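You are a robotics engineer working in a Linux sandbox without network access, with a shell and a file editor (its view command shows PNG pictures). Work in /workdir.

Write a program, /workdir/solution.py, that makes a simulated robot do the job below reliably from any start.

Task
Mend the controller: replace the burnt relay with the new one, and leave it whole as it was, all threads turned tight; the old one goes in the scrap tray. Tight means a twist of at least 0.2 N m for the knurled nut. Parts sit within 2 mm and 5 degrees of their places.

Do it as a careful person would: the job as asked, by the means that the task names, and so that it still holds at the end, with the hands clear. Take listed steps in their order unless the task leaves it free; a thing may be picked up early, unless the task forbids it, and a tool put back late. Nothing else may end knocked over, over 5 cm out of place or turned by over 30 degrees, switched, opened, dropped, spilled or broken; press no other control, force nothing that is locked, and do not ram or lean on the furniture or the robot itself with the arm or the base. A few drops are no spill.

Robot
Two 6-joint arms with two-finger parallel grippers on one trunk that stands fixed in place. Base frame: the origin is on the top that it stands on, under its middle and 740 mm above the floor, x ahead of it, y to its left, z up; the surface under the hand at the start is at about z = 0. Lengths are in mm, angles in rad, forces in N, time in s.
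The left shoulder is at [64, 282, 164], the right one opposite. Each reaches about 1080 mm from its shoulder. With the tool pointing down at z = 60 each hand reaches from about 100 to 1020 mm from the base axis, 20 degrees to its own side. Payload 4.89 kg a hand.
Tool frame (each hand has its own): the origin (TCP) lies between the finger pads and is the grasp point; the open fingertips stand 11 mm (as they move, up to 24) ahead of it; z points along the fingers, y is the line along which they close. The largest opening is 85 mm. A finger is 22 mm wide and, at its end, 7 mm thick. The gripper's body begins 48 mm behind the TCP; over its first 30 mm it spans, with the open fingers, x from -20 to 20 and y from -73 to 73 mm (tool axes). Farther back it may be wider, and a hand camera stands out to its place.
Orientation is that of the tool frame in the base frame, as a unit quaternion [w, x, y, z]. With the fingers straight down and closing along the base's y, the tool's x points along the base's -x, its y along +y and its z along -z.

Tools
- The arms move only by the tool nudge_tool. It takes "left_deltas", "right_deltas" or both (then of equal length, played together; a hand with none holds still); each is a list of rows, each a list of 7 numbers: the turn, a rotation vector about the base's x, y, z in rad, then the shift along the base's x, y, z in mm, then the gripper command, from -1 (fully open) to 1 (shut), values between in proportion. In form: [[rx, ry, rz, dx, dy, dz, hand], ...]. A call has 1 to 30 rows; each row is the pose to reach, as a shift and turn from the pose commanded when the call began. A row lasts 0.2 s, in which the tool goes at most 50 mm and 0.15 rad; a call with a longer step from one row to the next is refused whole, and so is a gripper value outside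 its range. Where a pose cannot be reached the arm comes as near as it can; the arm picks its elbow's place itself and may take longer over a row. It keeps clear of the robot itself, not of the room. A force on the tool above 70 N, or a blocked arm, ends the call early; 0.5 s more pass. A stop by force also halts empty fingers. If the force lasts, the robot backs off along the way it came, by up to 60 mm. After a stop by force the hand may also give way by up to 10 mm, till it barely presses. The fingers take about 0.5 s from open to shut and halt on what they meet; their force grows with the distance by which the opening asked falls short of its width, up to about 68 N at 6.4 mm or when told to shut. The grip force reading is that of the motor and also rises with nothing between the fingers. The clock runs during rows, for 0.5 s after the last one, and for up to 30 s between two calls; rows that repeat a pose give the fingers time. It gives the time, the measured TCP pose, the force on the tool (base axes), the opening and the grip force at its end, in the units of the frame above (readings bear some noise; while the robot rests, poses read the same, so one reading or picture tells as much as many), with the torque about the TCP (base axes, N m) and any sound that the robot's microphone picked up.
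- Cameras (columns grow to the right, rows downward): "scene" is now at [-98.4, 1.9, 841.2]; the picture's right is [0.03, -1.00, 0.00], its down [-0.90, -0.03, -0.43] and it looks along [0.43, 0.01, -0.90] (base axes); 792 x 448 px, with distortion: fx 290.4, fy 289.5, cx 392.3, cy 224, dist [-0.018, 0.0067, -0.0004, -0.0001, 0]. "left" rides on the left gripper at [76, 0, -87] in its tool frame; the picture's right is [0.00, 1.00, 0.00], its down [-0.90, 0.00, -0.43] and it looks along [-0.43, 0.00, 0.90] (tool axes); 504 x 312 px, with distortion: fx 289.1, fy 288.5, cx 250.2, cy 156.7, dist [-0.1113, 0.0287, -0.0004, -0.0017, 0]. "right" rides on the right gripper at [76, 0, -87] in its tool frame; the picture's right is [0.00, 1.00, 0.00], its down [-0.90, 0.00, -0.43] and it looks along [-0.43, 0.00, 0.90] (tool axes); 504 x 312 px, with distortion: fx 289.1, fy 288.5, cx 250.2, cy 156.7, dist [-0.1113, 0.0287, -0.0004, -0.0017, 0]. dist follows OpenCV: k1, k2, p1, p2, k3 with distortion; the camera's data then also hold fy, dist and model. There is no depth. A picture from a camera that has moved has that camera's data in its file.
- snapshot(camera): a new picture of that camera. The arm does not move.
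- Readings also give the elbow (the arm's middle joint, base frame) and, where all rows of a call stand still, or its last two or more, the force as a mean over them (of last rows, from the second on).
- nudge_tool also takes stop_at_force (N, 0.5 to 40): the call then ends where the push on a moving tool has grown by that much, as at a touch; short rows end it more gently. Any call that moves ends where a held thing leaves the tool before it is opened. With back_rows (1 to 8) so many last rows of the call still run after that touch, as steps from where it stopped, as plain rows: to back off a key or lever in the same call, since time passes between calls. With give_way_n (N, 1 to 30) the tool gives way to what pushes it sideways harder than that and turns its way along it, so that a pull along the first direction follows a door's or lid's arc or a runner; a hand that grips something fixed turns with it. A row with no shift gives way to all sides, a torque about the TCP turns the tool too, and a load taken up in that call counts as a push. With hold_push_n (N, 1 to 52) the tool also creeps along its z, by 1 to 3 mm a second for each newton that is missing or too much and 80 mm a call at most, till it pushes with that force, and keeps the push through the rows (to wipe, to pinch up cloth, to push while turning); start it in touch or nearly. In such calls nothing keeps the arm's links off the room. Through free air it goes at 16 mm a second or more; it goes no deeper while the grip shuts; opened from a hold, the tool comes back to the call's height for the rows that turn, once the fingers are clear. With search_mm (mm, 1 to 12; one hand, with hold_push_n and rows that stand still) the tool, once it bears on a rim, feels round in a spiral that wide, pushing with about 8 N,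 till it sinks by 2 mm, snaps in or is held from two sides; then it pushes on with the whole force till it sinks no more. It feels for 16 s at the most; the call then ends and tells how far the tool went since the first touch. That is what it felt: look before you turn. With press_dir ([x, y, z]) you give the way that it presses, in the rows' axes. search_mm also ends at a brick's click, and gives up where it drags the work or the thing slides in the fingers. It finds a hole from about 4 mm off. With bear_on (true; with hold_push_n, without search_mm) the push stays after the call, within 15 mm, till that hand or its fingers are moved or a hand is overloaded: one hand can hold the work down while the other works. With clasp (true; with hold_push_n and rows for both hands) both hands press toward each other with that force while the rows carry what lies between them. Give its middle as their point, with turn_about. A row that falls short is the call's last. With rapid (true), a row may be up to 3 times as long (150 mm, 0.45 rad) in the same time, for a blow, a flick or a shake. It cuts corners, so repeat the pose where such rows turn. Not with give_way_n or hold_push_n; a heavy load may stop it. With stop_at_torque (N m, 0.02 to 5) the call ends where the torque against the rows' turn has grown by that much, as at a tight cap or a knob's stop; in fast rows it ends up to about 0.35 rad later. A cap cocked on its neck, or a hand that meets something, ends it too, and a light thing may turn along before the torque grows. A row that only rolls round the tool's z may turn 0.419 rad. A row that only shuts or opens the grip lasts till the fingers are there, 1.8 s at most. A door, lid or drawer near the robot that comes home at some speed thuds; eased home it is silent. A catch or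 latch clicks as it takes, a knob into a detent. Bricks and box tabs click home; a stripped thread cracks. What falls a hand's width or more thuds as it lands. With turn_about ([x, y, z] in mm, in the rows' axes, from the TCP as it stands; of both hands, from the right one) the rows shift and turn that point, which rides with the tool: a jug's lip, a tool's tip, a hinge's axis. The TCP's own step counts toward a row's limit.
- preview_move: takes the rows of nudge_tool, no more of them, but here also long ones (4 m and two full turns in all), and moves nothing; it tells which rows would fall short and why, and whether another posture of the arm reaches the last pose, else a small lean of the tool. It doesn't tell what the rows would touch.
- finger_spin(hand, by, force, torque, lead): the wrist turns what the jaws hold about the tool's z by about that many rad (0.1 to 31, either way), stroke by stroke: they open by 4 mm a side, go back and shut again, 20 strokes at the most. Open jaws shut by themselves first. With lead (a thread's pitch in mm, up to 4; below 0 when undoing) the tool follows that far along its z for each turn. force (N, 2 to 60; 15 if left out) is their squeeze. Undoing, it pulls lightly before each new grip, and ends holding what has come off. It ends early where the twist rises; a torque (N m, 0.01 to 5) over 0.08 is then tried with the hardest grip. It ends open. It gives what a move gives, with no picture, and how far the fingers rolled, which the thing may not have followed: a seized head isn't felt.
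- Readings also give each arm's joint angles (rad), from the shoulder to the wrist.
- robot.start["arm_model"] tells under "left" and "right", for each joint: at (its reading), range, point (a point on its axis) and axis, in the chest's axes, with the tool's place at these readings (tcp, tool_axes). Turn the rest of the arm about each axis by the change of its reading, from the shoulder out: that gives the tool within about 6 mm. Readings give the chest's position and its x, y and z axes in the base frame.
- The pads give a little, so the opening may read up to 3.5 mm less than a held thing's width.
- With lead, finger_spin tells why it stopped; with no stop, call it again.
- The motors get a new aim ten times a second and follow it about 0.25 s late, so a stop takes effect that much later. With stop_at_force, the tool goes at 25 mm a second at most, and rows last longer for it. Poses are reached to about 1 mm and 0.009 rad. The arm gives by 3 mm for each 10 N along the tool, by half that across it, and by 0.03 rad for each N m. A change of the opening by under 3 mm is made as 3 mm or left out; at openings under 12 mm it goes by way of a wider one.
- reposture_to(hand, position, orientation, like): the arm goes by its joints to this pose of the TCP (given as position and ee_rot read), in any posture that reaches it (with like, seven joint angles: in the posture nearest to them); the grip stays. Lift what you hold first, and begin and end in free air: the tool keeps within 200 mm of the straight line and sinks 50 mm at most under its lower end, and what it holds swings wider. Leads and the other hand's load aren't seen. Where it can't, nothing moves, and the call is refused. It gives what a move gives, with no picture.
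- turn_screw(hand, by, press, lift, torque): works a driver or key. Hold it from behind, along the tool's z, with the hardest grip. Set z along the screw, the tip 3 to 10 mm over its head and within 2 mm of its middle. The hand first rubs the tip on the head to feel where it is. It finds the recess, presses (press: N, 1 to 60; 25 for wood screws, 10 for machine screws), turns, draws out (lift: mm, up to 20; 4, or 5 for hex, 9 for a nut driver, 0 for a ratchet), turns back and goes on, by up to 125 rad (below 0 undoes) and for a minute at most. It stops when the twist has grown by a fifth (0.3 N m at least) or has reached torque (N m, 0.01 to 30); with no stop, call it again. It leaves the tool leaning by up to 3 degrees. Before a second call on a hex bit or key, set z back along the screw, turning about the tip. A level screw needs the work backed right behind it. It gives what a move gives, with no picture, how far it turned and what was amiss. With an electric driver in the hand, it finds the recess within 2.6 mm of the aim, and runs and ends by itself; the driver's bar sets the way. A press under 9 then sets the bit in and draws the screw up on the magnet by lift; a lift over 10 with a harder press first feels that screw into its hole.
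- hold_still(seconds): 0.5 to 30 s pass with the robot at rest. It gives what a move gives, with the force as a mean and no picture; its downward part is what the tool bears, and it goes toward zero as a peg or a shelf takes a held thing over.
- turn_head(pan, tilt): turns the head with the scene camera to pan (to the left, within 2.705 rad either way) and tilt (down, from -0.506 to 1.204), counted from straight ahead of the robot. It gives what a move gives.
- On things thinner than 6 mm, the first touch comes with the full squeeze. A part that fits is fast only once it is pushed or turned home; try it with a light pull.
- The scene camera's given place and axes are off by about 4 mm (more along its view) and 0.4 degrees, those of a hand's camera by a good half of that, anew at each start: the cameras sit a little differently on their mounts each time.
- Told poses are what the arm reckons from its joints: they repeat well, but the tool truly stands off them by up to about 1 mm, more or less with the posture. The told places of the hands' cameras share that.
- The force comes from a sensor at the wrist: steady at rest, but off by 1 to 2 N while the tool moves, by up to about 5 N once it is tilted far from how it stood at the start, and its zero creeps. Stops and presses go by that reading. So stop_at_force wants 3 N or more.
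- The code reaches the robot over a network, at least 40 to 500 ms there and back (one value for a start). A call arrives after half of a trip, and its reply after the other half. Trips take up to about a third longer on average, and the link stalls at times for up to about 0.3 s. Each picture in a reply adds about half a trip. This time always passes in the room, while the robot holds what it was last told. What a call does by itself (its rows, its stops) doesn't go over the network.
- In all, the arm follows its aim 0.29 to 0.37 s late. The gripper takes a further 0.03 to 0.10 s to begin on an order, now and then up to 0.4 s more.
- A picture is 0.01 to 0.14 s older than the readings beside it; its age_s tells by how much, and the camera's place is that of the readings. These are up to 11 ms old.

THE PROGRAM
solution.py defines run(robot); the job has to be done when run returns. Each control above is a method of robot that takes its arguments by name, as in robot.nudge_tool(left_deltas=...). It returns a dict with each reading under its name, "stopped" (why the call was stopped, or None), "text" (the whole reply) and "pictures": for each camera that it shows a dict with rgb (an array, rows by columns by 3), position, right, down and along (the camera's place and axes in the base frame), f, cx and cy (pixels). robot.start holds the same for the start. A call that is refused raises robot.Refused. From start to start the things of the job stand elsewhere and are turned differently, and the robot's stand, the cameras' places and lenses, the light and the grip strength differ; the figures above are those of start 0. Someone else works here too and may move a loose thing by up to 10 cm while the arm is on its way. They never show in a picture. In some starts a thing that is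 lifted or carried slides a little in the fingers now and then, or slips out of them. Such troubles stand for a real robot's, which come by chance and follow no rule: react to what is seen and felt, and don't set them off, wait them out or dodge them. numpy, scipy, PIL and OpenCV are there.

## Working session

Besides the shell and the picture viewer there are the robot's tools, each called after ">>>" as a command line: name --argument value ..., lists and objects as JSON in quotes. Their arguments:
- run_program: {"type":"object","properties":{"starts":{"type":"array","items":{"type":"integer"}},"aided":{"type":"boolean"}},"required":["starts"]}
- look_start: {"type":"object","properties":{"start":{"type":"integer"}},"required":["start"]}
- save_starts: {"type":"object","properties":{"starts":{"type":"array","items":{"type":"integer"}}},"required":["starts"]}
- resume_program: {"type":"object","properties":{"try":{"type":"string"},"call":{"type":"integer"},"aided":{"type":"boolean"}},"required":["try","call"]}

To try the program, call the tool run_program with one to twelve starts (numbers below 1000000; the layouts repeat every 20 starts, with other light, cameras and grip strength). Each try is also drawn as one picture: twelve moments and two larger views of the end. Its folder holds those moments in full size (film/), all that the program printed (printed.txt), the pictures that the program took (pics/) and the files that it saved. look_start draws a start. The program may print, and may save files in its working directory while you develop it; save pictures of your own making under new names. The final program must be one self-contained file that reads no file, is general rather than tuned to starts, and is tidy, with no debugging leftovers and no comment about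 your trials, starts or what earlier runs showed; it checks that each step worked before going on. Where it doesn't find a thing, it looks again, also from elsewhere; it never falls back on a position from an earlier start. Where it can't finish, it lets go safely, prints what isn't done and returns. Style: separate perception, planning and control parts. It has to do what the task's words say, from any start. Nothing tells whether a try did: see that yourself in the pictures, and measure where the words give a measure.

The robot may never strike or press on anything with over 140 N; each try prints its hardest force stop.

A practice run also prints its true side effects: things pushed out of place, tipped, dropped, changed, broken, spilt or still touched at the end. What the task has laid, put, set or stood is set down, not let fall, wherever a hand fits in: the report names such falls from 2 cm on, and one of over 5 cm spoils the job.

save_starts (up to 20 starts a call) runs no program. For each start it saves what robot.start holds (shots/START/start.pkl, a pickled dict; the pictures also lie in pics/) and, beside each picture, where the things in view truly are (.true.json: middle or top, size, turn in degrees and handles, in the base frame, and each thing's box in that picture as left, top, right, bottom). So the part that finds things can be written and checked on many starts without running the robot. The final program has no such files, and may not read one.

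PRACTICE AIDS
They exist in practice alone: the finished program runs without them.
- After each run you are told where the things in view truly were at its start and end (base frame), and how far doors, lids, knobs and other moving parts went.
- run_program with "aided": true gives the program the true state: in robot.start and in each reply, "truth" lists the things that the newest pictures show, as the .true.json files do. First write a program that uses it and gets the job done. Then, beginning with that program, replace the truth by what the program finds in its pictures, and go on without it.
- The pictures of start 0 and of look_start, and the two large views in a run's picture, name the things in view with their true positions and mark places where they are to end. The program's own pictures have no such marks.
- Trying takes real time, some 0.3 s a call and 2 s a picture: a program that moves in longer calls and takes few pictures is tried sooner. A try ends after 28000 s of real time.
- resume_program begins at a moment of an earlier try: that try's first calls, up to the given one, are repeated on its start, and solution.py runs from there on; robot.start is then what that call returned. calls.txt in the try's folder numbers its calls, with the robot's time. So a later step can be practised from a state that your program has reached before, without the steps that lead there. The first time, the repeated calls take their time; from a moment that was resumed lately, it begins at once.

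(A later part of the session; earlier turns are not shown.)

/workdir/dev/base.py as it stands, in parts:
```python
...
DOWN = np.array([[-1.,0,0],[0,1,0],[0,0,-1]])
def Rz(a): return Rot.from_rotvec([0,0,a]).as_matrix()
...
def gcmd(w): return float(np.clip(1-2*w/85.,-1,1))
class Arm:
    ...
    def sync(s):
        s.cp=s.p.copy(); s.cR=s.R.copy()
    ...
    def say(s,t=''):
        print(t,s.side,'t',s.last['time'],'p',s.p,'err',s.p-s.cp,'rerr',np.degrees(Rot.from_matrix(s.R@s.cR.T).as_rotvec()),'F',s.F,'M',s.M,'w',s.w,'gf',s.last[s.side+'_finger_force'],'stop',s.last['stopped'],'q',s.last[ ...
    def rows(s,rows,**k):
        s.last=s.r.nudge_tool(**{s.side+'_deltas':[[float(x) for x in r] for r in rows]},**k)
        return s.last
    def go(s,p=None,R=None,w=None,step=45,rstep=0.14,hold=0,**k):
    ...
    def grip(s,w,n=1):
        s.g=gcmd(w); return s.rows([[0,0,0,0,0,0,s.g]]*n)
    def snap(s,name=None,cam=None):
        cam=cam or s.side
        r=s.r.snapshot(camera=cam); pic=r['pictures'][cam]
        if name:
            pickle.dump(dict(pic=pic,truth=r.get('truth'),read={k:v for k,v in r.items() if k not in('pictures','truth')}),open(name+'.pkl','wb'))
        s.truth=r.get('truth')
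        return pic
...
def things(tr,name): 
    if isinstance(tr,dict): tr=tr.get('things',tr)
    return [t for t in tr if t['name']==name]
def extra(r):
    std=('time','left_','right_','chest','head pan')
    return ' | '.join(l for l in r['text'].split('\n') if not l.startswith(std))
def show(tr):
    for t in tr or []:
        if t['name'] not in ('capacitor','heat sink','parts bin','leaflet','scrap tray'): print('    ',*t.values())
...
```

View /workdir/tmp/a.png

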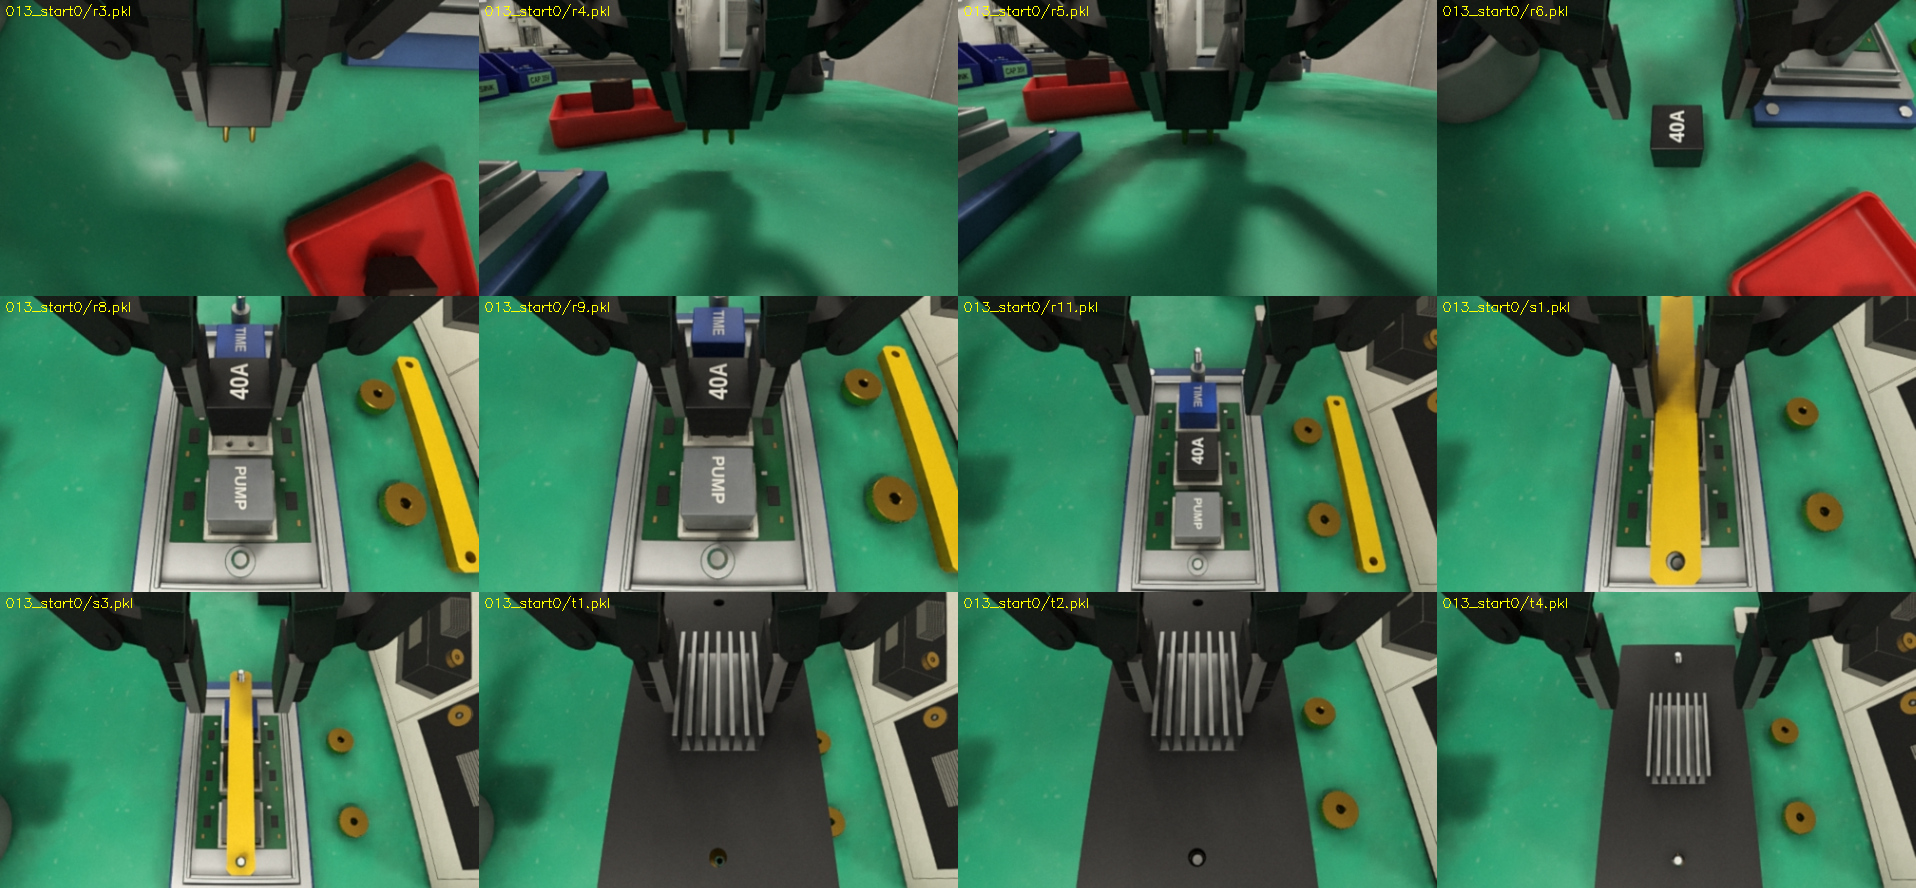

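```bash
cd /workdir && ls -la . dev runs && cat dev/base.py && cat dev/e8.py
```

```text
.:
total 40
drwxr-xr-x  8 agent agent 4096 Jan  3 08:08 .
drwxr-xr-x 22 root  root  4096 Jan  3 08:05 ..
drwxr-xr-x  2 agent agent 4096 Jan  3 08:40 dev
drwxr-xr-x  2 agent agent 4096 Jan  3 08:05 pics
drwxr-xr-x 14 agent agent 4096 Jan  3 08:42 runs
drwxr-xr-x 22 agent agent 4096 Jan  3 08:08 shots
-rw-r--r--  1 agent agent 6052 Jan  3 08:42 solution.py
drwxr-xr-x  3 agent agent 4096 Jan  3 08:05 start0
drwxr-xr-x  2 agent agent 4096 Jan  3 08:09 tmp

dev:
total 56
drwxr-xr-x 2 agent agent 4096 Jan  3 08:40 .
drwxr-xr-x 8 agent agent 4096 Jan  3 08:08 ..
-rw-r--r-- 1 agent agent 3493 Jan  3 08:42 base.py
-rw-r--r-- 1 agent agent  666 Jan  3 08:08 e1.py
-rw-r--r-- 1 agent agent 1056 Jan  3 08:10 e2.py
-rw-r--r-- 1 agent agent 1656 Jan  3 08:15 e3.py
-rw-r--r-- 1 agent agent  951 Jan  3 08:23 e4.py
-rw-r--r-- 1 agent agent 1131 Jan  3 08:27 e5.py
-rw-r--r-- 1 agent agent 1723 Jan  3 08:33 e6.py
-rw-r--r-- 1 agent agent  521 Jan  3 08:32 e7.py
-rw-r--r-- 1 agent agent 2559 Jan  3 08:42 e8.py
-rw-r--r-- 1 agent agent  950 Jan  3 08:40 e9.py
-rw-r--r-- 1 agent agent  839 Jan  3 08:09 mont.py
-rw-r--r-- 1 agent agent  221 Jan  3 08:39 pr.sh

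runs:
total 56
drwxr-xr-x 14 agent agent 4096 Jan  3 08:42 .
drwxr-xr-x  8 agent agent 4096 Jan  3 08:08 ..
drwxr-xr-x  3 agent agent 4096 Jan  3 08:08 002_start1
drwxr-xr-x  4 agent agent 4096 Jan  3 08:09 003_start0
drwxr-xr-x  4 agent agent 4096 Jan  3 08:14 004_start0
drwxr-xr-x  4 agent agent 4096 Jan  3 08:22 005_start0
drwxr-xr-x  4 agent agent 4096 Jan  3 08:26 006_start0
drwxr-xr-x  4 agent agent 4096 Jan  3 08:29 007_start0
drwxr-xr-x  4 agent agent 4096 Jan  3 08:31 008_start0
drwxr-xr-x  4 agent agent 4096 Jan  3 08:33 009_start1
drwxr-xr-x  4 agent agent 4096 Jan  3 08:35 010_start0
drwxr-xr-x  4 agent agent 4096 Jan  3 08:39 011_start0
drwxr-xr-x  4 agent agent 4096 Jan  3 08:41 012_start1
drwxr-xr-x  4 agent agent 4096 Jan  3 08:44 013_start0
import numpy as np, cv2, pickle
from scipy.spatial.transform import Rotation as Rot
np.set_printoptions(precision=2, suppress=True, linewidth=200)
DOWN = np.array([[-1.,0,0],[0,1,0],[0,0,-1]])
def Rz(a): return Rot.from_rotvec([0,0,a]).as_matrix()
def Ry(a): return Rot.from_rotvec([0,a,0]).as_matrix()
def Rx(a): return Rot.from_rotvec([a,0,0]).as_matrix()
def q2R(q): return Rot.from_quat([q[1],q[2],q[3],q[0]]).as_matrix()
def R2q(R):
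    x,y,z,w=Rot.from_matrix(R).as_quat(); return [w,x,y,z]
rad=np.radians
def gcmd(w): return float(np.clip(1-2*w/85.,-1,1))
class Arm:
    def __init__(s, robot, side):
        s.r=robot; s.side=side; s.last=robot.start
        s.g=-1. if robot.start[side+'_gripper_width']>83 else gcmd(robot.start[side+'_gripper_width'])
        s.sync()
    def sync(s):
        s.cp=s.p.copy(); s.cR=s.R.copy()
    @property
    def p(s): return np.array(s.last[s.side+'_position'],float)
    @property
    def R(s): return q2R(s.last[s.side+'_ee_rot'])
    @property
    def F(s): return np.array(s.last[s.side+'_wrist_force'],float)
    @property
    def M(s): return np.array(s.last[s.side+'_moment'],float)
    @property
    def w(s): return s.last[s.side+'_gripper_width']
    def say(s,t=''):
        print(t,s.side,'t',s.last['time'],'p',s.p,'err',s.p-s.cp,'rerr',np.degrees(Rot.from_matrix(s.R@s.cR.T).as_rotvec()),'F',s.F,'M',s.M,'w',s.w,'gf',s.last[s.side+'_finger_force'],'stop',s.last['stopped'],'q',s.last[s.side+'_joint angles'], {k:v for k,v in s.last.items() if 'sound' in k})
    def rows(s,rows,**k):
        s.last=s.r.nudge_tool(**{s.side+'_deltas':[[float(x) for x in r] for r in rows]},**k)
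        return s.last
    def go(s,p=None,R=None,w=None,step=45,rstep=0.14,hold=0,**k):
        p=s.cp if p is None else np.array(p,float); R=s.cR if R is None else R
        if w is not None: s.g=gcmd(w)
        while True:
            d=p-s.cp; rv=Rot.from_matrix(R@s.cR.T).as_rotvec()
            n=max(1,int(np.ceil(max(np.linalg.norm(d)/step,np.linalg.norm(rv)/rstep))))
            m=min(n,30-hold)
            rows=[[*(rv*i/n),*(d*i/n),s.g] for i in range(1,m+1)]
            if m==n: rows+= [rows[-1]]*hold
            s.rows(rows,**k)
            if 'out of reach' in s.last['text']: raise RuntimeError(extra(s.last))
            if s.last['stopped']:
                s.sync(); return False
            s.cp=s.cp+d*m/n; s.cR=Rot.from_rotvec(rv*m/n).as_matrix()@s.cR
            if m==n: return True
    def grip(s,w,n=1):
        s.g=gcmd(w); return s.rows([[0,0,0,0,0,0,s.g]]*n)
    def snap(s,name=None,cam=None):
        cam=cam or s.side
        r=s.r.snapshot(camera=cam); pic=r['pictures'][cam]
        if name:
            pickle.dump(dict(pic=pic,truth=r.get('truth'),read={k:v for k,v in r.items() if k not in('pictures','truth')}),open(name+'.pkl','wb'))
        s.truth=r.get('truth')
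        return pic
    def cam_at(s,target,R,dist):
        along=R@np.array([-0.431,0,0.902])
        return np.array(target,float)-along*dist-R@np.array([76,0,-87.])
def things(tr,name): 
    if isinstance(tr,dict): tr=tr.get('things',tr)
    return [t for t in tr if t['name']==name]
def extra(r):
    std=('time','left_','right_','chest','head pan')
    return ' | '.join(l for l in r['text'].split('\n') if not l.startswith(std))
def show(tr):
    for t in tr or []:
        if t['name'] not in ('capacitor','heat sink','parts bin','leaflet','scrap tray'): print('    ',*t.values())
def flat(R):
    return Rz(np.arctan2(-R[1,0],-R[0,0]))@DOWN
def run(robot):
    L=Arm(robot,'left')
    P=Rz(-np.pi/2)@DOWN; Q=Rz(np.pi/2)@DOWN
    def tell(n,*names):
        L.snap(n)
        for k in names: show(things(L.truth,k))
        return np.array(things(L.truth,names[0])[0]['centre']) if things(L.truth,names[0]) else None
    A=Rz(rad(55))@DOWN
    L.go([154,68,140],A,w=44); L.go([154,68,29]); L.grip(0); L.say('grip'); tell('r0','new relay')
    L.go([154,68,45]); L.go([160,-70,45],Q); L.go([160,-70,25],step=1.5,stop_at_force=4); L.say(); L.grip(44); L.go([160,-70,70]); c=tell('r1','new relay')
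    T=Rx(rad(-45))@Q
    L.go(c+[0,0,1]-T[:,2]*55,T); tell('r2','new relay'); L.go(c+[0,0,1]-T[:,2]*19); L.say(); L.grip(0); L.say('grip'); tell('r3','new relay')
    L.go(L.cp+[0,0,25]); T2=T@Rz(np.pi)
    L.go(R=T@Rz(np.pi/2),rstep=.4); L.go(R=T2,rstep=.4); L.say(); print(extra(L.last)); tell('r4','new relay')
    L.go(L.cp-[0,0,30],step=1.5,stop_at_force=4); L.say('down'); tell('r5','new relay'); L.grip(44); L.go(L.cp+[0,0,50]); L.go([160,-70,75],P); L.go(R=DOWN,rstep=.4); L.go(R=Q,rstep=.4); c=tell('r6','new relay')
    L.go([c[0],c[1],42]); L.grip(0); L.say('grip'); tell('r7','new relay')
    L.go([c[0],c[1],130]); L.go([270,60,130]); L.go([270,60,85]); L.say(); c=tell('r8','new relay','controller base')
    L.go([270,60,60],step=1,stop_at_force=6); L.say('touch'); tell('r9','new relay')
    for i in range(8):
        L.go(L.cp-[0,0,2.5],step=1,hold=2); L.say('push'); print(extra(L.last))
        if L.F[2]>48: break
    tell('r10','new relay')
    L.go([270,60,L.p[2]+2.5],step=3,hold=2); L.say('pull'); L.go([270,60,L.p[2]],step=3,hold=2); L.grip(44); L.go([270,60,140]); tell('r11','new relay','pump relay')
    # bar
    L.go([405,60,140],w=32); L.go([405,60,26]); L.grip(0); L.say('bar'); tell('s0','hold-down bar'); L.go([405,60,120]); L.go([270.5,60,120]); L.go([270.5,60,108]); tell('s1','hold-down bar')
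    L.go([270.5,60,80],step=1.5,stop_at_force=4); L.say('down'); tell('s2','hold-down bar'); L.grip(32); L.go([270,60,170]); tell('s3','hold-down bar')
    L.go([339.5,400,170],w=55); L.go([339.5,400,76]); L.grip(0); tell('t0','finned lid'); L.go([339.5,400,175]); L.go([270.5,60,175]); tell('t1','finned lid')
    L.go([270.5,60,115],step=4,stop_at_force=4); tell('t2','finned lid'); L.go([270.5,60,92],step=1.5,stop_at_force=4); L.say('down'); tell('t3','finned lid'); L.grip(55); L.go([270,60,150]); tell('t4','finned lid')
    L.go([369.5,100,150],Q,w=40); L.go([369.5,100,27]); L.grip(22); tell('u0','knurled nut'); L.go([369.5,100,130]); L.go([270.3,132,130]); L.say()
```

```bash
cd /workdir && cat dev/e9.py; cat dev/mont.py; cat dev/pr.sh; ls runs/013_start0; tail -30 runs/013_start0/calls.txt
```

```text
def run(robot):
    L=Arm(robot,'left'); Rr=Arm(robot,'right')
    Rr.go([520,-450,320]); L.go([300,200,310]); L.go([300,150,200],DOWN); L.say(); Rr.say()
    out=[]
    for x in (120,180,240,300,380,460):
        for y in (-200,-100,0,100,200,300,400,500):
            for a in [None]+list(range(0,360,45)):
                if a is None: R=DOWN; p=np.array([x,y,26.])
                else:
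                    u=np.array([np.cos(rad(a)),np.sin(rad(a)),0]); R=Rot.from_rotvec(np.cross([0,0,1],u)*rad(45)).as_matrix()@DOWN; p=np.array([x,y,15.])-19*R[:,2]
                rv=Rot.from_matrix(R@L.cR.T).as_rotvec(); d=p-L.cp
                r=robot.preview_move(left_deltas=[[*map(float,rv),float(d[0]),float(d[1]),float(d[2]+60),-1],[*map(float,rv),*map(float,d),-1]])
                out.append((x,y,a,p,R,{k:v for k,v in r.items() if k not in('pictures','truth')}))
    pickle.dump(out,open('prev.pkl','wb'))
    for o in out[:12]: print(o[:3],o[5])
import sys,cv2,numpy as np,pickle,os
# usage: mont.py out cols scale rot files...
out,cols,sc,rot=sys.argv[1],int(sys.argv[2]),float(sys.argv[3]),int(sys.argv[4])
ims=[]
for f in sys.argv[5:]:
    if f.endswith('.pkl'): im=pickle.load(open(f,'rb'))['pic']['rgb'][:,:,::-1].copy()
    else: im=cv2.imread(f)
    if rot: im=im[::-1,::-1].copy()
    im=cv2.resize(im,None,fx=sc,fy=sc,interpolation=cv2.INTER_CUBIC if sc>=1 else cv2.INTER_AREA)
    cv2.putText(im,'/'.join(f.split('/')[-3:]).replace('runs/','').replace('pics/',''),(5,15),0,0.45,(0,255,255),1)
    ims.append(im)
h=max(i.shape[0] for i in ims); w=max(i.shape[1] for i in ims)
ims=[np.pad(i,((0,h-i.shape[0]),(0,w-i.shape[1]),(0,0))) for i in ims]
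while len(ims)%cols: ims.append(ims[0]*0)
cv2.imwrite(out,np.vstack([np.hstack(ims[i:i+cols]) for i in range(0,len(ims),cols)]))
sed -e 's/ q \[.*//' -e "s/.*joints allow a turn about the tool's z of: \[[^]]*\]//" -e 's/(left hand): the force on the tool changed.*/FORCE/' -e 's/ rerr \[[^]]*\]//' "$1/printed.txt" | grep -v '^$' | cut -c1-${2:-170}
calls.txt
film
film.png
pics
printed.txt
r0.pkl
r1.pkl
r10.pkl
r11.pkl
r2.pkl
r3.pkl
r4.pkl
r5.pkl
r6.pkl
r7.pkl
r8.pkl
r9.pkl
s0.pkl
s1.pkl
s2.pkl
s3.pkl
solution.py
t0.pkl
t1.pkl
t2.pkl
t3.pkl
t4.pkl
u0.pkl
225 547.7 s snapshot
226 549.2 s nudge_tool
227 550.7 s nudge_tool
228 551.7 s nudge_tool
229 551.9 s snapshot
230 556.3 s nudge_tool
231 556.5 s snapshot
232 557.8 s nudge_tool
233 559.0 s nudge_tool
234 559.1 s snapshot
235 561.6 s nudge_tool
236 563.0 s nudge_tool
237 564.9 s nudge_tool
238 565.1 s snapshot
239 566.5 s nudge_tool
240 568.9 s nudge_tool
241 569.1 s snapshot
242 573.0 s nudge_tool
243 573.2 s snapshot
244 576.6 s nudge_tool
245 576.8 s snapshot
246 578.1 s nudge_tool
247 579.3 s nudge_tool
248 579.5 s snapshot
249 581.0 s nudge_tool
250 582.4 s nudge_tool
251 583.6 s nudge_tool
252 583.8 s snapshot
253 585.3 s nudge_tool
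254 586.7 s nudge_tool
```

```bash
cd /workdir && cat > dev/e10.py <<'EOF'
def run(robot):
    L=Arm(robot,'left'); L.g=gcmd(22)
    Q=Rz(np.pi/2)@DOWN
    L.cp=np.array([270.3,132,130.]); L.cR=Q
    def tell(n,*names):
        L.snap(n)
        for k in names: show(things(L.truth,k))
    def roll(a,dz=0,**k):
        n=int(np.ceil(abs(a)/k.pop('rs',0.41)))
        L.rows([[0,0,a*i/n,0,0,dz*i/n,L.g] for i in range(1,n+1)],**k)
        if L.last['stopped']: 
            L.sync()
        else: L.cR=Rz(a)@L.cR; L.cp=L.cp+[0,0,dz]
    q6=lambda:L.last['left_joint angles'][6]
    roll(2.85-q6()); L.say(); tell('a0','knurled nut')
    L.go([270.3,132,110]); L.go([270.3,132,95],step=1,stop_at_force=4); L.say('touch'); print(extra(L.last)); tell('a1','knurled nut')
    L.go([270.3,132,L.cp[2]-1.5],hold=2); L.say('press')
    for i in range(9):
        roll(-2.9-q6(),-0.92,stop_at_torque=0.3); L.say('turn'); print(extra(L.last)); st=L.last['stopped']
        tell('b%d'%i,'knurled nut')
        if st: break
        L.grip(36); roll(2.85-q6()); L.grip(22); L.say('regrip')
    L.rows([[0,0,0,0,0,0,L.g]]*3); L.say('still')
EOF
cat dev/base.py dev/e10.py > solution.py
```

```text
(no output)
```

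>>> resume_program --try "013_start0" --call 254 --aided true

```text
start 0: the program ran to its end; ended at 659 s after 39 calls; force stops 0; side effects: cu nut0 is still touched; picture: runs/014_start0/film.png
truly, at the start (base frame, mm): finned lid middle [270.0, 60.0, 56.0], turned -90.0 degrees; new relay middle [154.0, 68.0, 14.0], turned -125.0 degrees; knurled nut middle [270.0, 132.0, 78.0], turned -90.0 degrees; knurled nut middle [270.0, -12.0, 78.0], turned -90.0 degrees; scrap tray top [254.0, -179.0, 4.0], turned -62.0 degrees; parts bin middle [590.0, -305.0, 35.0], turned -91.0 degrees; heat sink middle [560.0, -306.0, 14.0], turned -91.0 degrees; heat sink middle [619.0, -305.0, 14.0], turned -92.0 degrees; leaflet middle [525.0, 173.0, 133.0], turned -89.0 degrees; capacitor middle [545.0, -428.0, 23.0], turned -88.0 degrees; capacitor middle [588.0, -428.0, 23.0], turned -87.0 degrees; parts bin middle [590.0, -450.0, 35.0], turned -88.0 degrees; capacitor middle [547.0, -474.0, 23.0], turned -90.0 degrees; scrap tray middle [254.0, -179.0, 11.0], turned -62.0 degrees; capacitor middle [590.0, -473.0, 23.0], turned -88.0 degrees; controller base middle [270.0, 60.0, 44.0], turned -90.0 degrees
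truly, at the end (base frame, mm): hold-down bar middle [401.0, 64.0, 5.0], turned -96.0 degrees; finned lid middle [269.0, 61.0, 55.0], turned -90.0 degrees; knurled nut middle [270.0, 132.0, 78.0], turned 62.0 degrees; knurled nut middle [369.0, 21.0, 7.0], turned -54.0 degrees; burnt relay middle [253.0, -179.0, 21.0], turned -90.0 degrees; scrap tray top [254.0, -179.0, 4.0], turned -62.0 degrees; controller base middle [270.0, 60.0, 44.0], turned -90.0 degrees; leaflet middle [525.0, 173.0, 133.0], turned -89.0 degrees; scrap tray middle [254.0, -179.0, 11.0], turned -62.0 degrees; capacitor middle [545.0, -428.0, 23.0], turned -88.0 degrees; heat sink middle [560.0, -306.0, 14.0], turned -91.0 degrees; capacitor middle [547.0, -474.0, 23.0], turned -90.0 degrees; parts bin middle [590.0, -305.0, 35.0], turned -91.0 degrees; capacitor middle [588.0, -428.0, 23.0], turned -87.0 degrees; parts bin middle [590.0, -450.0, 35.0], turned -88.0 degrees; heat sink middle [619.0, -305.0, 14.0], turned -92.0 degrees
oints allow a turn about the tool's z of: [0.0, -5.934]
     knurled nut [270.0, 132.0, 80.0] [26.0, 26.0, 14.0] 88.0 0 [73.0, 87.0]
     knurled nut [369.0, 21.0, 7.0] [26.0, 26.0, 14.0] -54.0 0 [0.0, 14.0]
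regrip left t 634.6 p [269.9 132.3  98.3] err [-0.4   0.3   0.78] rerr [ 0.1  -0.05  0.1 ] F [-0.7 -0.7  0.6] M [ 0.09 -0.13  0.03] w 25.2 gf 19.7 stop None q [0.555, -0.187, 0.0, 2.421, 2.232, 1.573, 2.847] {}
turn left t 638.5 p [270.  132.2  97.4] err [-0.3  0.2  0.8] rerr [0.03 0.03 0.33] F [-0.4  0.5  0.5] M [ 0.06 -0.09  0.05] w 25.2 gf 19.5 stop None q [0.553, -0.185, 0.0, 2.423, 2.236, 1.567, -2.897] {}
left joints allow a turn about the tool's z of: [0.175, -5.934]
     knurled nut [270.0, 132.0, 79.0] [26.0, 26.0, 14.0] 119.0 0 [72.0, 86.0]
     knurled nut [369.0, 21.0, 7.0] [26.0, 26.0, 14.0] -54.0 0 [0.0, 14.0]
regrip left t 645.0 p [270.  132.3  97. ] err [-0.3  0.3  0.4] rerr [ 0.21 -0.09  0.52] F [-0.4 -0.3  0.5] M [ 0.06 -0.07  0.02] w 25.2 gf 24.9 stop None q [0.557, -0.183, 0.0, 2.421, 2.236, 1.573, 2.855] {}
turn left t 648.8 p [270.1 132.1  96.1] err [-0.2   0.1   0.42] rerr [-0.08  0.05  0.51] F [0.2 0.  0.3] M [0.07 0.   0.03] w 25.2 gf 24.6 stop None q [0.552, -0.183, 0.0, 2.424, 2.241, 1.567, -2.904] {}
left joints allow a turn about the tool's z of: [0.0, -5.934]
     knurled nut [270.0, 132.0, 79.0] [26.0, 26.0, 14.0] 149.0 0 [72.0, 86.0]
     knurled nut [369.0, 21.0, 7.0] [26.0, 26.0, 14.0] -54.0 0 [0.0, 14.0]
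regrip left t 655.4 p [270.2 132.2  96.2] err [-0.1   0.2   0.52] rerr [0.   0.   0.22] F [-0.2 -0.3  0.3] M [ 0.05 -0.03  0.01] w 25.2 gf 19.6 stop None q [0.553, -0.183, 0.0, 2.423, 2.238, 1.569, 2.845] {}
turn left t 657.5 p [269.7 131.8  95.9] err [0. 0. 0.] rerr [0. 0. 0.] F [-0.3 -0.4  0.8] M [ 0.07 -0.06 -0.06] w 25.5 gf 28.8 stop stopped in row 7 (left hand): the torque grew by the amount asked; the commanded pose is now the measured one q [0.557, -0.183, 0.0, 2.428, 2.248, 1.571, 0.759] {}
left joints allow a turn about the tool's z of: [3.665, -2.269] | stopped in row 7 (left hand): the torque grew by the amount asked; the commanded pose is now the measured one
     knurled nut [270.0, 132.0, 78.0] [26.0, 26.0, 14.0] 62.0 0 [71.0, 85.0]
     knurled nut [369.0, 21.0, 7.0] [26.0, 26.0, 14.0] -54.0 0 [0.0, 14.0]
still left t 659.1 p [269.7 131.8  95.9] err [0. 0. 0.] rerr [-0.11 -0.01  0.34] F [-0.3 -0.6  0.6] M [ 0.11 -0.1   0.01] w 25.5 gf 28.6 stop None q [0.557, -0.185, 0.0, 2.428, 2.248, 1.571, 0.764] {}
```

```bash
cd /workdir && bash dev/pr.sh runs/014_start0 | grep -v '369.0'; tail -50 runs/013_start0/printed.txt | cut -c1-200
```

```text
 left t 588.5 p [269.5 132.  126.2] err [-0.8  0.  -3.8] F [ 0.  -0.8  0.1] M [ 0.11 -0.01  0.  ] w 25.2 gf 23.1 stop None
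     knurled nut [269.0, 133.0, 107.0] [26.0, 26.0, 14.0] -34.0 0 [100.0, 114.0]
touch left t 591.4 p [270.1 132.3 102.7] err [0. 0. 0.] F [ 1.   0.1 -1.3] M [ 0.03 -0.09  0.02] w 25.2 gf 23.8 stop stopped in row 5 FORCE
 | stopped in row 5 FORCE
     knurled nut [270.0, 132.0, 84.0] [26.0, 26.0, 14.0] -34.0 0 [77.0, 91.0]
press left t 593.1 p [270.1 132.3 102.7] err [-0.2  0.3  1.5] F [-1.2  0.4  2.8] M [ 0.07 -0.12  0.  ] w 25.2 gf 23.5 stop None
turn left t 597.0 p [269.9 132.2 101.7] err [-0.4   0.2   1.42] F [-0.8  1.1  3.5] M [ 0.02 -0.1   0.03] w 25.2 gf 23.2 stop None
     knurled nut [270.0, 132.0, 83.0] [26.0, 26.0, 14.0] -3.0 0 [76.0, 90.0]
regrip left t 603.5 p [269.9 132.5 101.4] err [-0.4   0.5   1.12] F [-1.2 -0.5  0.4] M [ 0.07 -0.17 -0.01] w 25.2 gf 25.0 stop None
turn left t 607.3 p [269.7 132.4 100.4] err [-0.6   0.4   1.04] F [-0.6  0.5  0.1] M [-0.01 -0.12  0.02] w 25.2 gf 24.1 stop None
     knurled nut [270.0, 132.0, 82.0] [26.0, 26.0, 14.0] 27.0 0 [75.0, 89.0]
regrip left t 614.0 p [269.9 132.6 100. ] err [-0.4   0.6   0.64] F [-1.1  0.2  0.5] M [-0.02 -0.2   0.02] w 25.2 gf 19.1 stop None
turn left t 617.8 p [270.  132.3  99.1] err [-0.3   0.3   0.66] F [-0.9  0.6 -0.3] M [ 0.02 -0.14  0.03] w 25.2 gf 19.3 stop None
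     knurled nut [270.0, 132.0, 81.0] [26.0, 26.0, 14.0] 58.0 0 [74.0, 88.0]
regrip left t 624.3 p [270.  132.5  99.1] err [-0.3   0.5   0.66] F [-0.4  0.2 -0.1] M [ 0.   -0.03  0.02] w 25.2 gf 24.4 stop None
turn left t 628.1 p [269.8 132.2  98.1] err [-0.5   0.2   0.58] F [-0.5  0.   0.4] M [ 0.1  -0.08  0.03] w 25.2 gf 24.8 stop None
     knurled nut [270.0, 132.0, 80.0] [26.0, 26.0, 14.0] 88.0 0 [73.0, 87.0]
regrip left t 634.6 p [269.9 132.3  98.3] err [-0.4   0.3   0.78] F [-0.7 -0.7  0.6] M [ 0.09 -0.13  0.03] w 25.2 gf 19.7 stop None
turn left t 638.5 p [270.  132.2  97.4] err [-0.3  0.2  0.8] F [-0.4  0.5  0.5] M [ 0.06 -0.09  0.05] w 25.2 gf 19.5 stop None
     knurled nut [270.0, 132.0, 79.0] [26.0, 26.0, 14.0] 119.0 0 [72.0, 86.0]
regrip left t 645.0 p [270.  132.3  97. ] err [-0.3  0.3  0.4] F [-0.4 -0.3  0.5] M [ 0.06 -0.07  0.02] w 25.2 gf 24.9 stop None
turn left t 648.8 p [270.1 132.1  96.1] err [-0.2   0.1   0.42] F [0.2 0.  0.3] M [0.07 0.   0.03] w 25.2 gf 24.6 stop None
     knurled nut [270.0, 132.0, 79.0] [26.0, 26.0, 14.0] 149.0 0 [72.0, 86.0]
regrip left t 655.4 p [270.2 132.2  96.2] err [-0.1   0.2   0.52] F [-0.2 -0.3  0.3] M [ 0.05 -0.03  0.01] w 25.2 gf 19.6 stop None
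turn left t 657.5 p [269.7 131.8  95.9] err [0. 0. 0.] F [-0.3 -0.4  0.8] M [ 0.07 -0.06 -0.06] w 25.5 gf 28.8 stop stopped in row 7 (left hand): the torque grew by the a
 | stopped in row 7 (left hand): the torque grew by the amount asked; the commanded pose is now the measured one
     knurled nut [270.0, 132.0, 78.0] [26.0, 26.0, 14.0] 62.0 0 [71.0, 85.0]
still left t 659.1 p [269.7 131.8  95.9] err [0. 0. 0.] F [-0.3 -0.6  0.6] M [ 0.11 -0.1   0.01] w 25.5 gf 28.6 stop None
grip left t 493.6 p [159.8 -56.6  27.8] err [-0.2  -0.04 -0.64] rerr [0.1  0.18 0.01] F [ 0.7 -0.2  0.8] M [ 0.08  0.03 -0.06] w 28.1 gf 67.3 stop None q [0.824, 0.522, 0.0, 2.62, 3.773, 1.07, 2.562] 
     new relay [159.0, -70.0, 14.0] [28.0, 28.0, 34.0] -1.0 90 [0.0, 28.0]
 left t 498.2 p [159.9 -56.8  52.7] err [-0.1  -0.24 -0.74] rerr [-0.08  0.04  0.51] F [1.2 0.2 0.4] M [ 0.07  0.09 -0.11] w 28.1 gf 67.2 stop None q [0.827, 0.41, 0.0, 2.625, 3.676, 1.077, -0.567] {}
left joints allow a turn about the tool's z of: [2.443, -3.491]
     new relay [159.0, -73.0, 36.0] [28.0, 28.0, 34.0] 90.0 1 [19.0, 53.0]
down left t 502.3 p [160.2 -56.2  34.2] err [0. 0. 0.] rerr [0. 0. 0.] F [ 1.9 -0.2  0.4] M [-0.01  0.13 -0.14] w 28.1 gf 67.7 stop stopped in row 16 (left hand): the force on the tool changed by as m
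     new relay [160.0, -72.0, 17.0] [28.0, 28.0, 34.0] 90.0 1 [0.0, 35.0]
     new relay [160.0, -72.0, 17.0] [28.0, 28.0, 34.0] 90.0 0 [0.0, 34.0]
grip left t 513.3 p [160.  -72.6  42.4] err [ 0.  -0.6  0.4] rerr [-0.16  0.    0.16] F [-1.1  0.   2.9] M [ 0.11 -0.09  0.02] w 28.1 gf 67.8 stop None q [1.1, 0.281, 0.0, 2.115, 2.4, 1.569, 2.676] {}
     new relay [159.0, -72.0, 17.0] [28.0, 28.0, 34.0] 90.0 0 [0.0, 34.0]
 left t 517.6 p [269.9  59.9  85.3] err [-0.1 -0.1  0.3] rerr [-0.16  0.    0.32] F [ 0.  -0.4 -0.5] M [ 0.04 -0.01  0.01] w 28.1 gf 67.2 stop None q [0.714, 0.005, 0.0, 2.297, 2.306, 1.569, 2.29] {}
     new relay [269.0, 60.0, 60.0] [28.0, 28.0, 34.0] 90.0 0 [43.0, 77.0]
     controller base [270.0, 60.0, 44.0] [176.0, 92.0, 68.0] -90.0 0 [10.0, 78.0]
touch left t 521.6 p [270.3  60.   73. ] err [0. 0. 0.] rerr [0. 0. 0.] F [ 0.2 -0.3  0. ] M [ 0.03 -0.07  0.  ] w 28.1 gf 67.5 stop stopped in row 15 (left hand): the force on the tool changed by as 
     new relay [270.0, 60.0, 48.0] [28.0, 28.0, 34.0] 90.0 0 [31.0, 65.0]
push left t 523.7 p [270.3  60.   73. ] err [0.  0.  2.5] rerr [ 0.08  0.08 -0.  ] F [-1.8  0.8  6. ] M [ 0.08 -0.07  0.  ] w 28.1 gf 67.5 stop None q [0.714, 0.033, 0.0, 2.311, 2.346, 1.569, 2.288] {
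left joints allow a turn about the tool's z of: [5.236, -0.698]
push left t 525.5 p [270.3  59.9  72.5] err [ 0.  -0.1  4.5] rerr [ 0.08  0.08 -0.  ] F [-2.5  1.6 10.9] M [ 0.15 -0.07  0.  ] w 28.1 gf 67.8 stop None q [0.714, 0.033, 0.0, 2.311, 2.347, 1.569, 2.288
left joints allow a turn about the tool's z of: [5.236, -0.698]
push left t 527.3 p [270.5  59.8  72.1] err [ 0.2 -0.2  6.6] rerr [ 0.08  0.08 -0.  ] F [-3.5  2.4 16.8] M [0.23 0.06 0.  ] w 28.1 gf 67.6 stop None q [0.714, 0.035, 0.0, 2.311, 2.347, 1.569, 2.288] {
left joints allow a turn about the tool's z of: [5.236, -0.698]
push left t 529.1 p [270.3  59.6  71.2] err [ 0.  -0.4  8.2] rerr [ 0.08  0.08 -0.  ] F [-3.3  3.3 20.4] M [0.22 0.2  0.  ] w 28.1 gf 67.9 stop None q [0.714, 0.038, 0.0, 2.313, 2.351, 1.569, 2.288] {
left joints allow a turn about the tool's z of: [5.236, -0.698]
push left t 530.9 p [270.7  59.6  70.6] err [ 0.4 -0.4 10.1] rerr [ 0.24  0.08 -0.  ] F [-5.1  4.5 27. ] M [0.27 0.16 0.  ] w 28.1 gf 67.9 stop None q [0.716, 0.04, 0.0, 2.313, 2.353, 1.571, 2.29] {}
left joints allow a turn about the tool's z of: [5.236, -0.698]
push left t 532.7 p [270.4  59.5  70. ] err [ 0.1 -0.5 12. ] rerr [ 0.24 -0.08  0.  ] F [-3.4  5.5 32.1] M [ 0.3   0.07 -0.01] w 28.1 gf 68.0 stop None q [0.717, 0.042, 0.0, 2.314, 2.358, 1.573, 2.292
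left joints allow a turn about the tool's z of: [5.236, -0.698]
push left t 534.5 p [270.4  59.3  66.3] err [ 0.1 -0.7 10.8] rerr [ 0.16 -0.16  0.  ] F [-3.5  6.  29.1] M [ 0.18 -0.02 -0.01] w 28.1 gf 67.5 stop None q [0.716, 0.049, 0.0, 2.32, 2.374, 1.571, 2.29] 
left joints allow a turn about the tool's z of: [5.236, -0.698] | heard: snap
push left t 536.4 p [270.5  59.3  66.3] err [ 0.2 -0.7 13.3] rerr [ 0.08 -0.08  0.  ] F [-4.5  7.4 36. ] M [0.16 0.07 0.  ] w 28.1 gf 67.3 stop None q [0.714, 0.049, 0.0, 2.321, 2.374, 1.569, 2.29] {}
left joints allow a turn about the tool's z of: [5.236, -0.698]
     new relay [270.0, 60.0, 41.0] [28.0, 28.0, 34.0] 90.0 0 [24.0, 58.0]
pull left t 539.0 p [269.9  59.3  66.6] err [-0.1 -0.7 -2.2] rerr [ 0.   -0.32  0.  ] F [ 2.9 -1.2 -8. ] M [-0.03 -0.3  -0.02] w 28.1 gf 67.6 stop None q [0.717, 0.045, 0.0, 2.323, 2.377, 1.573, 2.292
     new relay [270.0, 60.0, 41.0] [28.0, 28.0, 34.0] 90.0 0 [24.0, 58.0]
     pump relay [270.0, 17.0, 42.0] [28.0, 28.0, 34.0] -90.0 3 [24.0, 59.0]
bar left t 547.6 p [404.8  59.9  26.9] err [-0.2 -0.1  0.9] rerr [-0.    0.16 -0.  ] F [-0.6 -0.4  0.6] M [ 0.03 -0.11  0.02] w 18.0 gf 68.1 stop None q [0.532, 0.305, 0.0, 2.138, 2.445, 1.567, 2.107]
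     hold-down bar [404.0, 60.0, 5.0] [160.0, 18.0, 10.0] -90.0 0 [0.0, 10.0]
     hold-down bar [269.0, 60.0, 87.0] [160.0, 18.0, 10.0] -90.0 0 [82.0, 92.0]
down left t 556.3 p [270.5  59.6  86. ] err [0. 0. 0.] rerr [0. 0. 0.] F [-0.5  0.   1.2] M [-0.12 -0.09  0.01] w 18.0 gf 67.7 stop stopped in row 18 (left hand): the force on the tool changed by as m
     hold-down bar [270.0, 60.0, 64.0] [160.0, 18.0, 10.0] -90.0 0 [59.0, 69.0]
     hold-down bar [269.0, 60.0, 64.0] [160.0, 18.0, 10.0] -90.0 0 [58.0, 70.0]
     finned lid [338.0, 400.0, 34.0] [176.0, 92.0, 67.0] -90.0 0 [0.0, 67.0]
     finned lid [269.0, 61.0, 132.0] [176.0, 92.0, 67.0] -90.0 0 [99.0, 166.0]
     finned lid [269.0, 61.0, 72.0] [176.0, 92.0, 67.0] -90.0 0 [39.0, 106.0]
down left t 576.6 p [270.6  59.9  98.8] err [0. 0. 0.] rerr [0. 0. 0.] F [-0.2  0.3 -1.6] M [-0.05 -0.06  0.  ] w 36.0 gf 66.4 stop stopped in row 14 (left hand): the force on the tool changed by as m
     finned lid [270.0, 60.0, 56.0] [176.0, 92.0, 67.0] -90.0 0 [23.0, 90.0]
     finned lid [270.0, 60.0, 56.0] [176.0, 92.0, 67.0] -90.0 0 [22.0, 90.0]
     knurled nut [368.0, 100.0, 7.0] [26.0, 26.0, 14.0] -83.0 0 [0.0, 14.0]
     knurled nut [369.0, 20.0, 7.0] [26.0, 26.0, 14.0] -54.0 0 [0.0, 14.0]
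 left t 586.7 p [269.6 132.2 129.3] err [-0.7  0.2 -0.7] rerr [0.08 0.08 0.4 ] F [-1.  -0.2 -0.3] M [ 0.03 -0.15  0.01] w 25.5 gf 25.1 stop None q [0.555, -0.248, 0.0, 2.367, 2.117, 1.571, 2.133] {}
```

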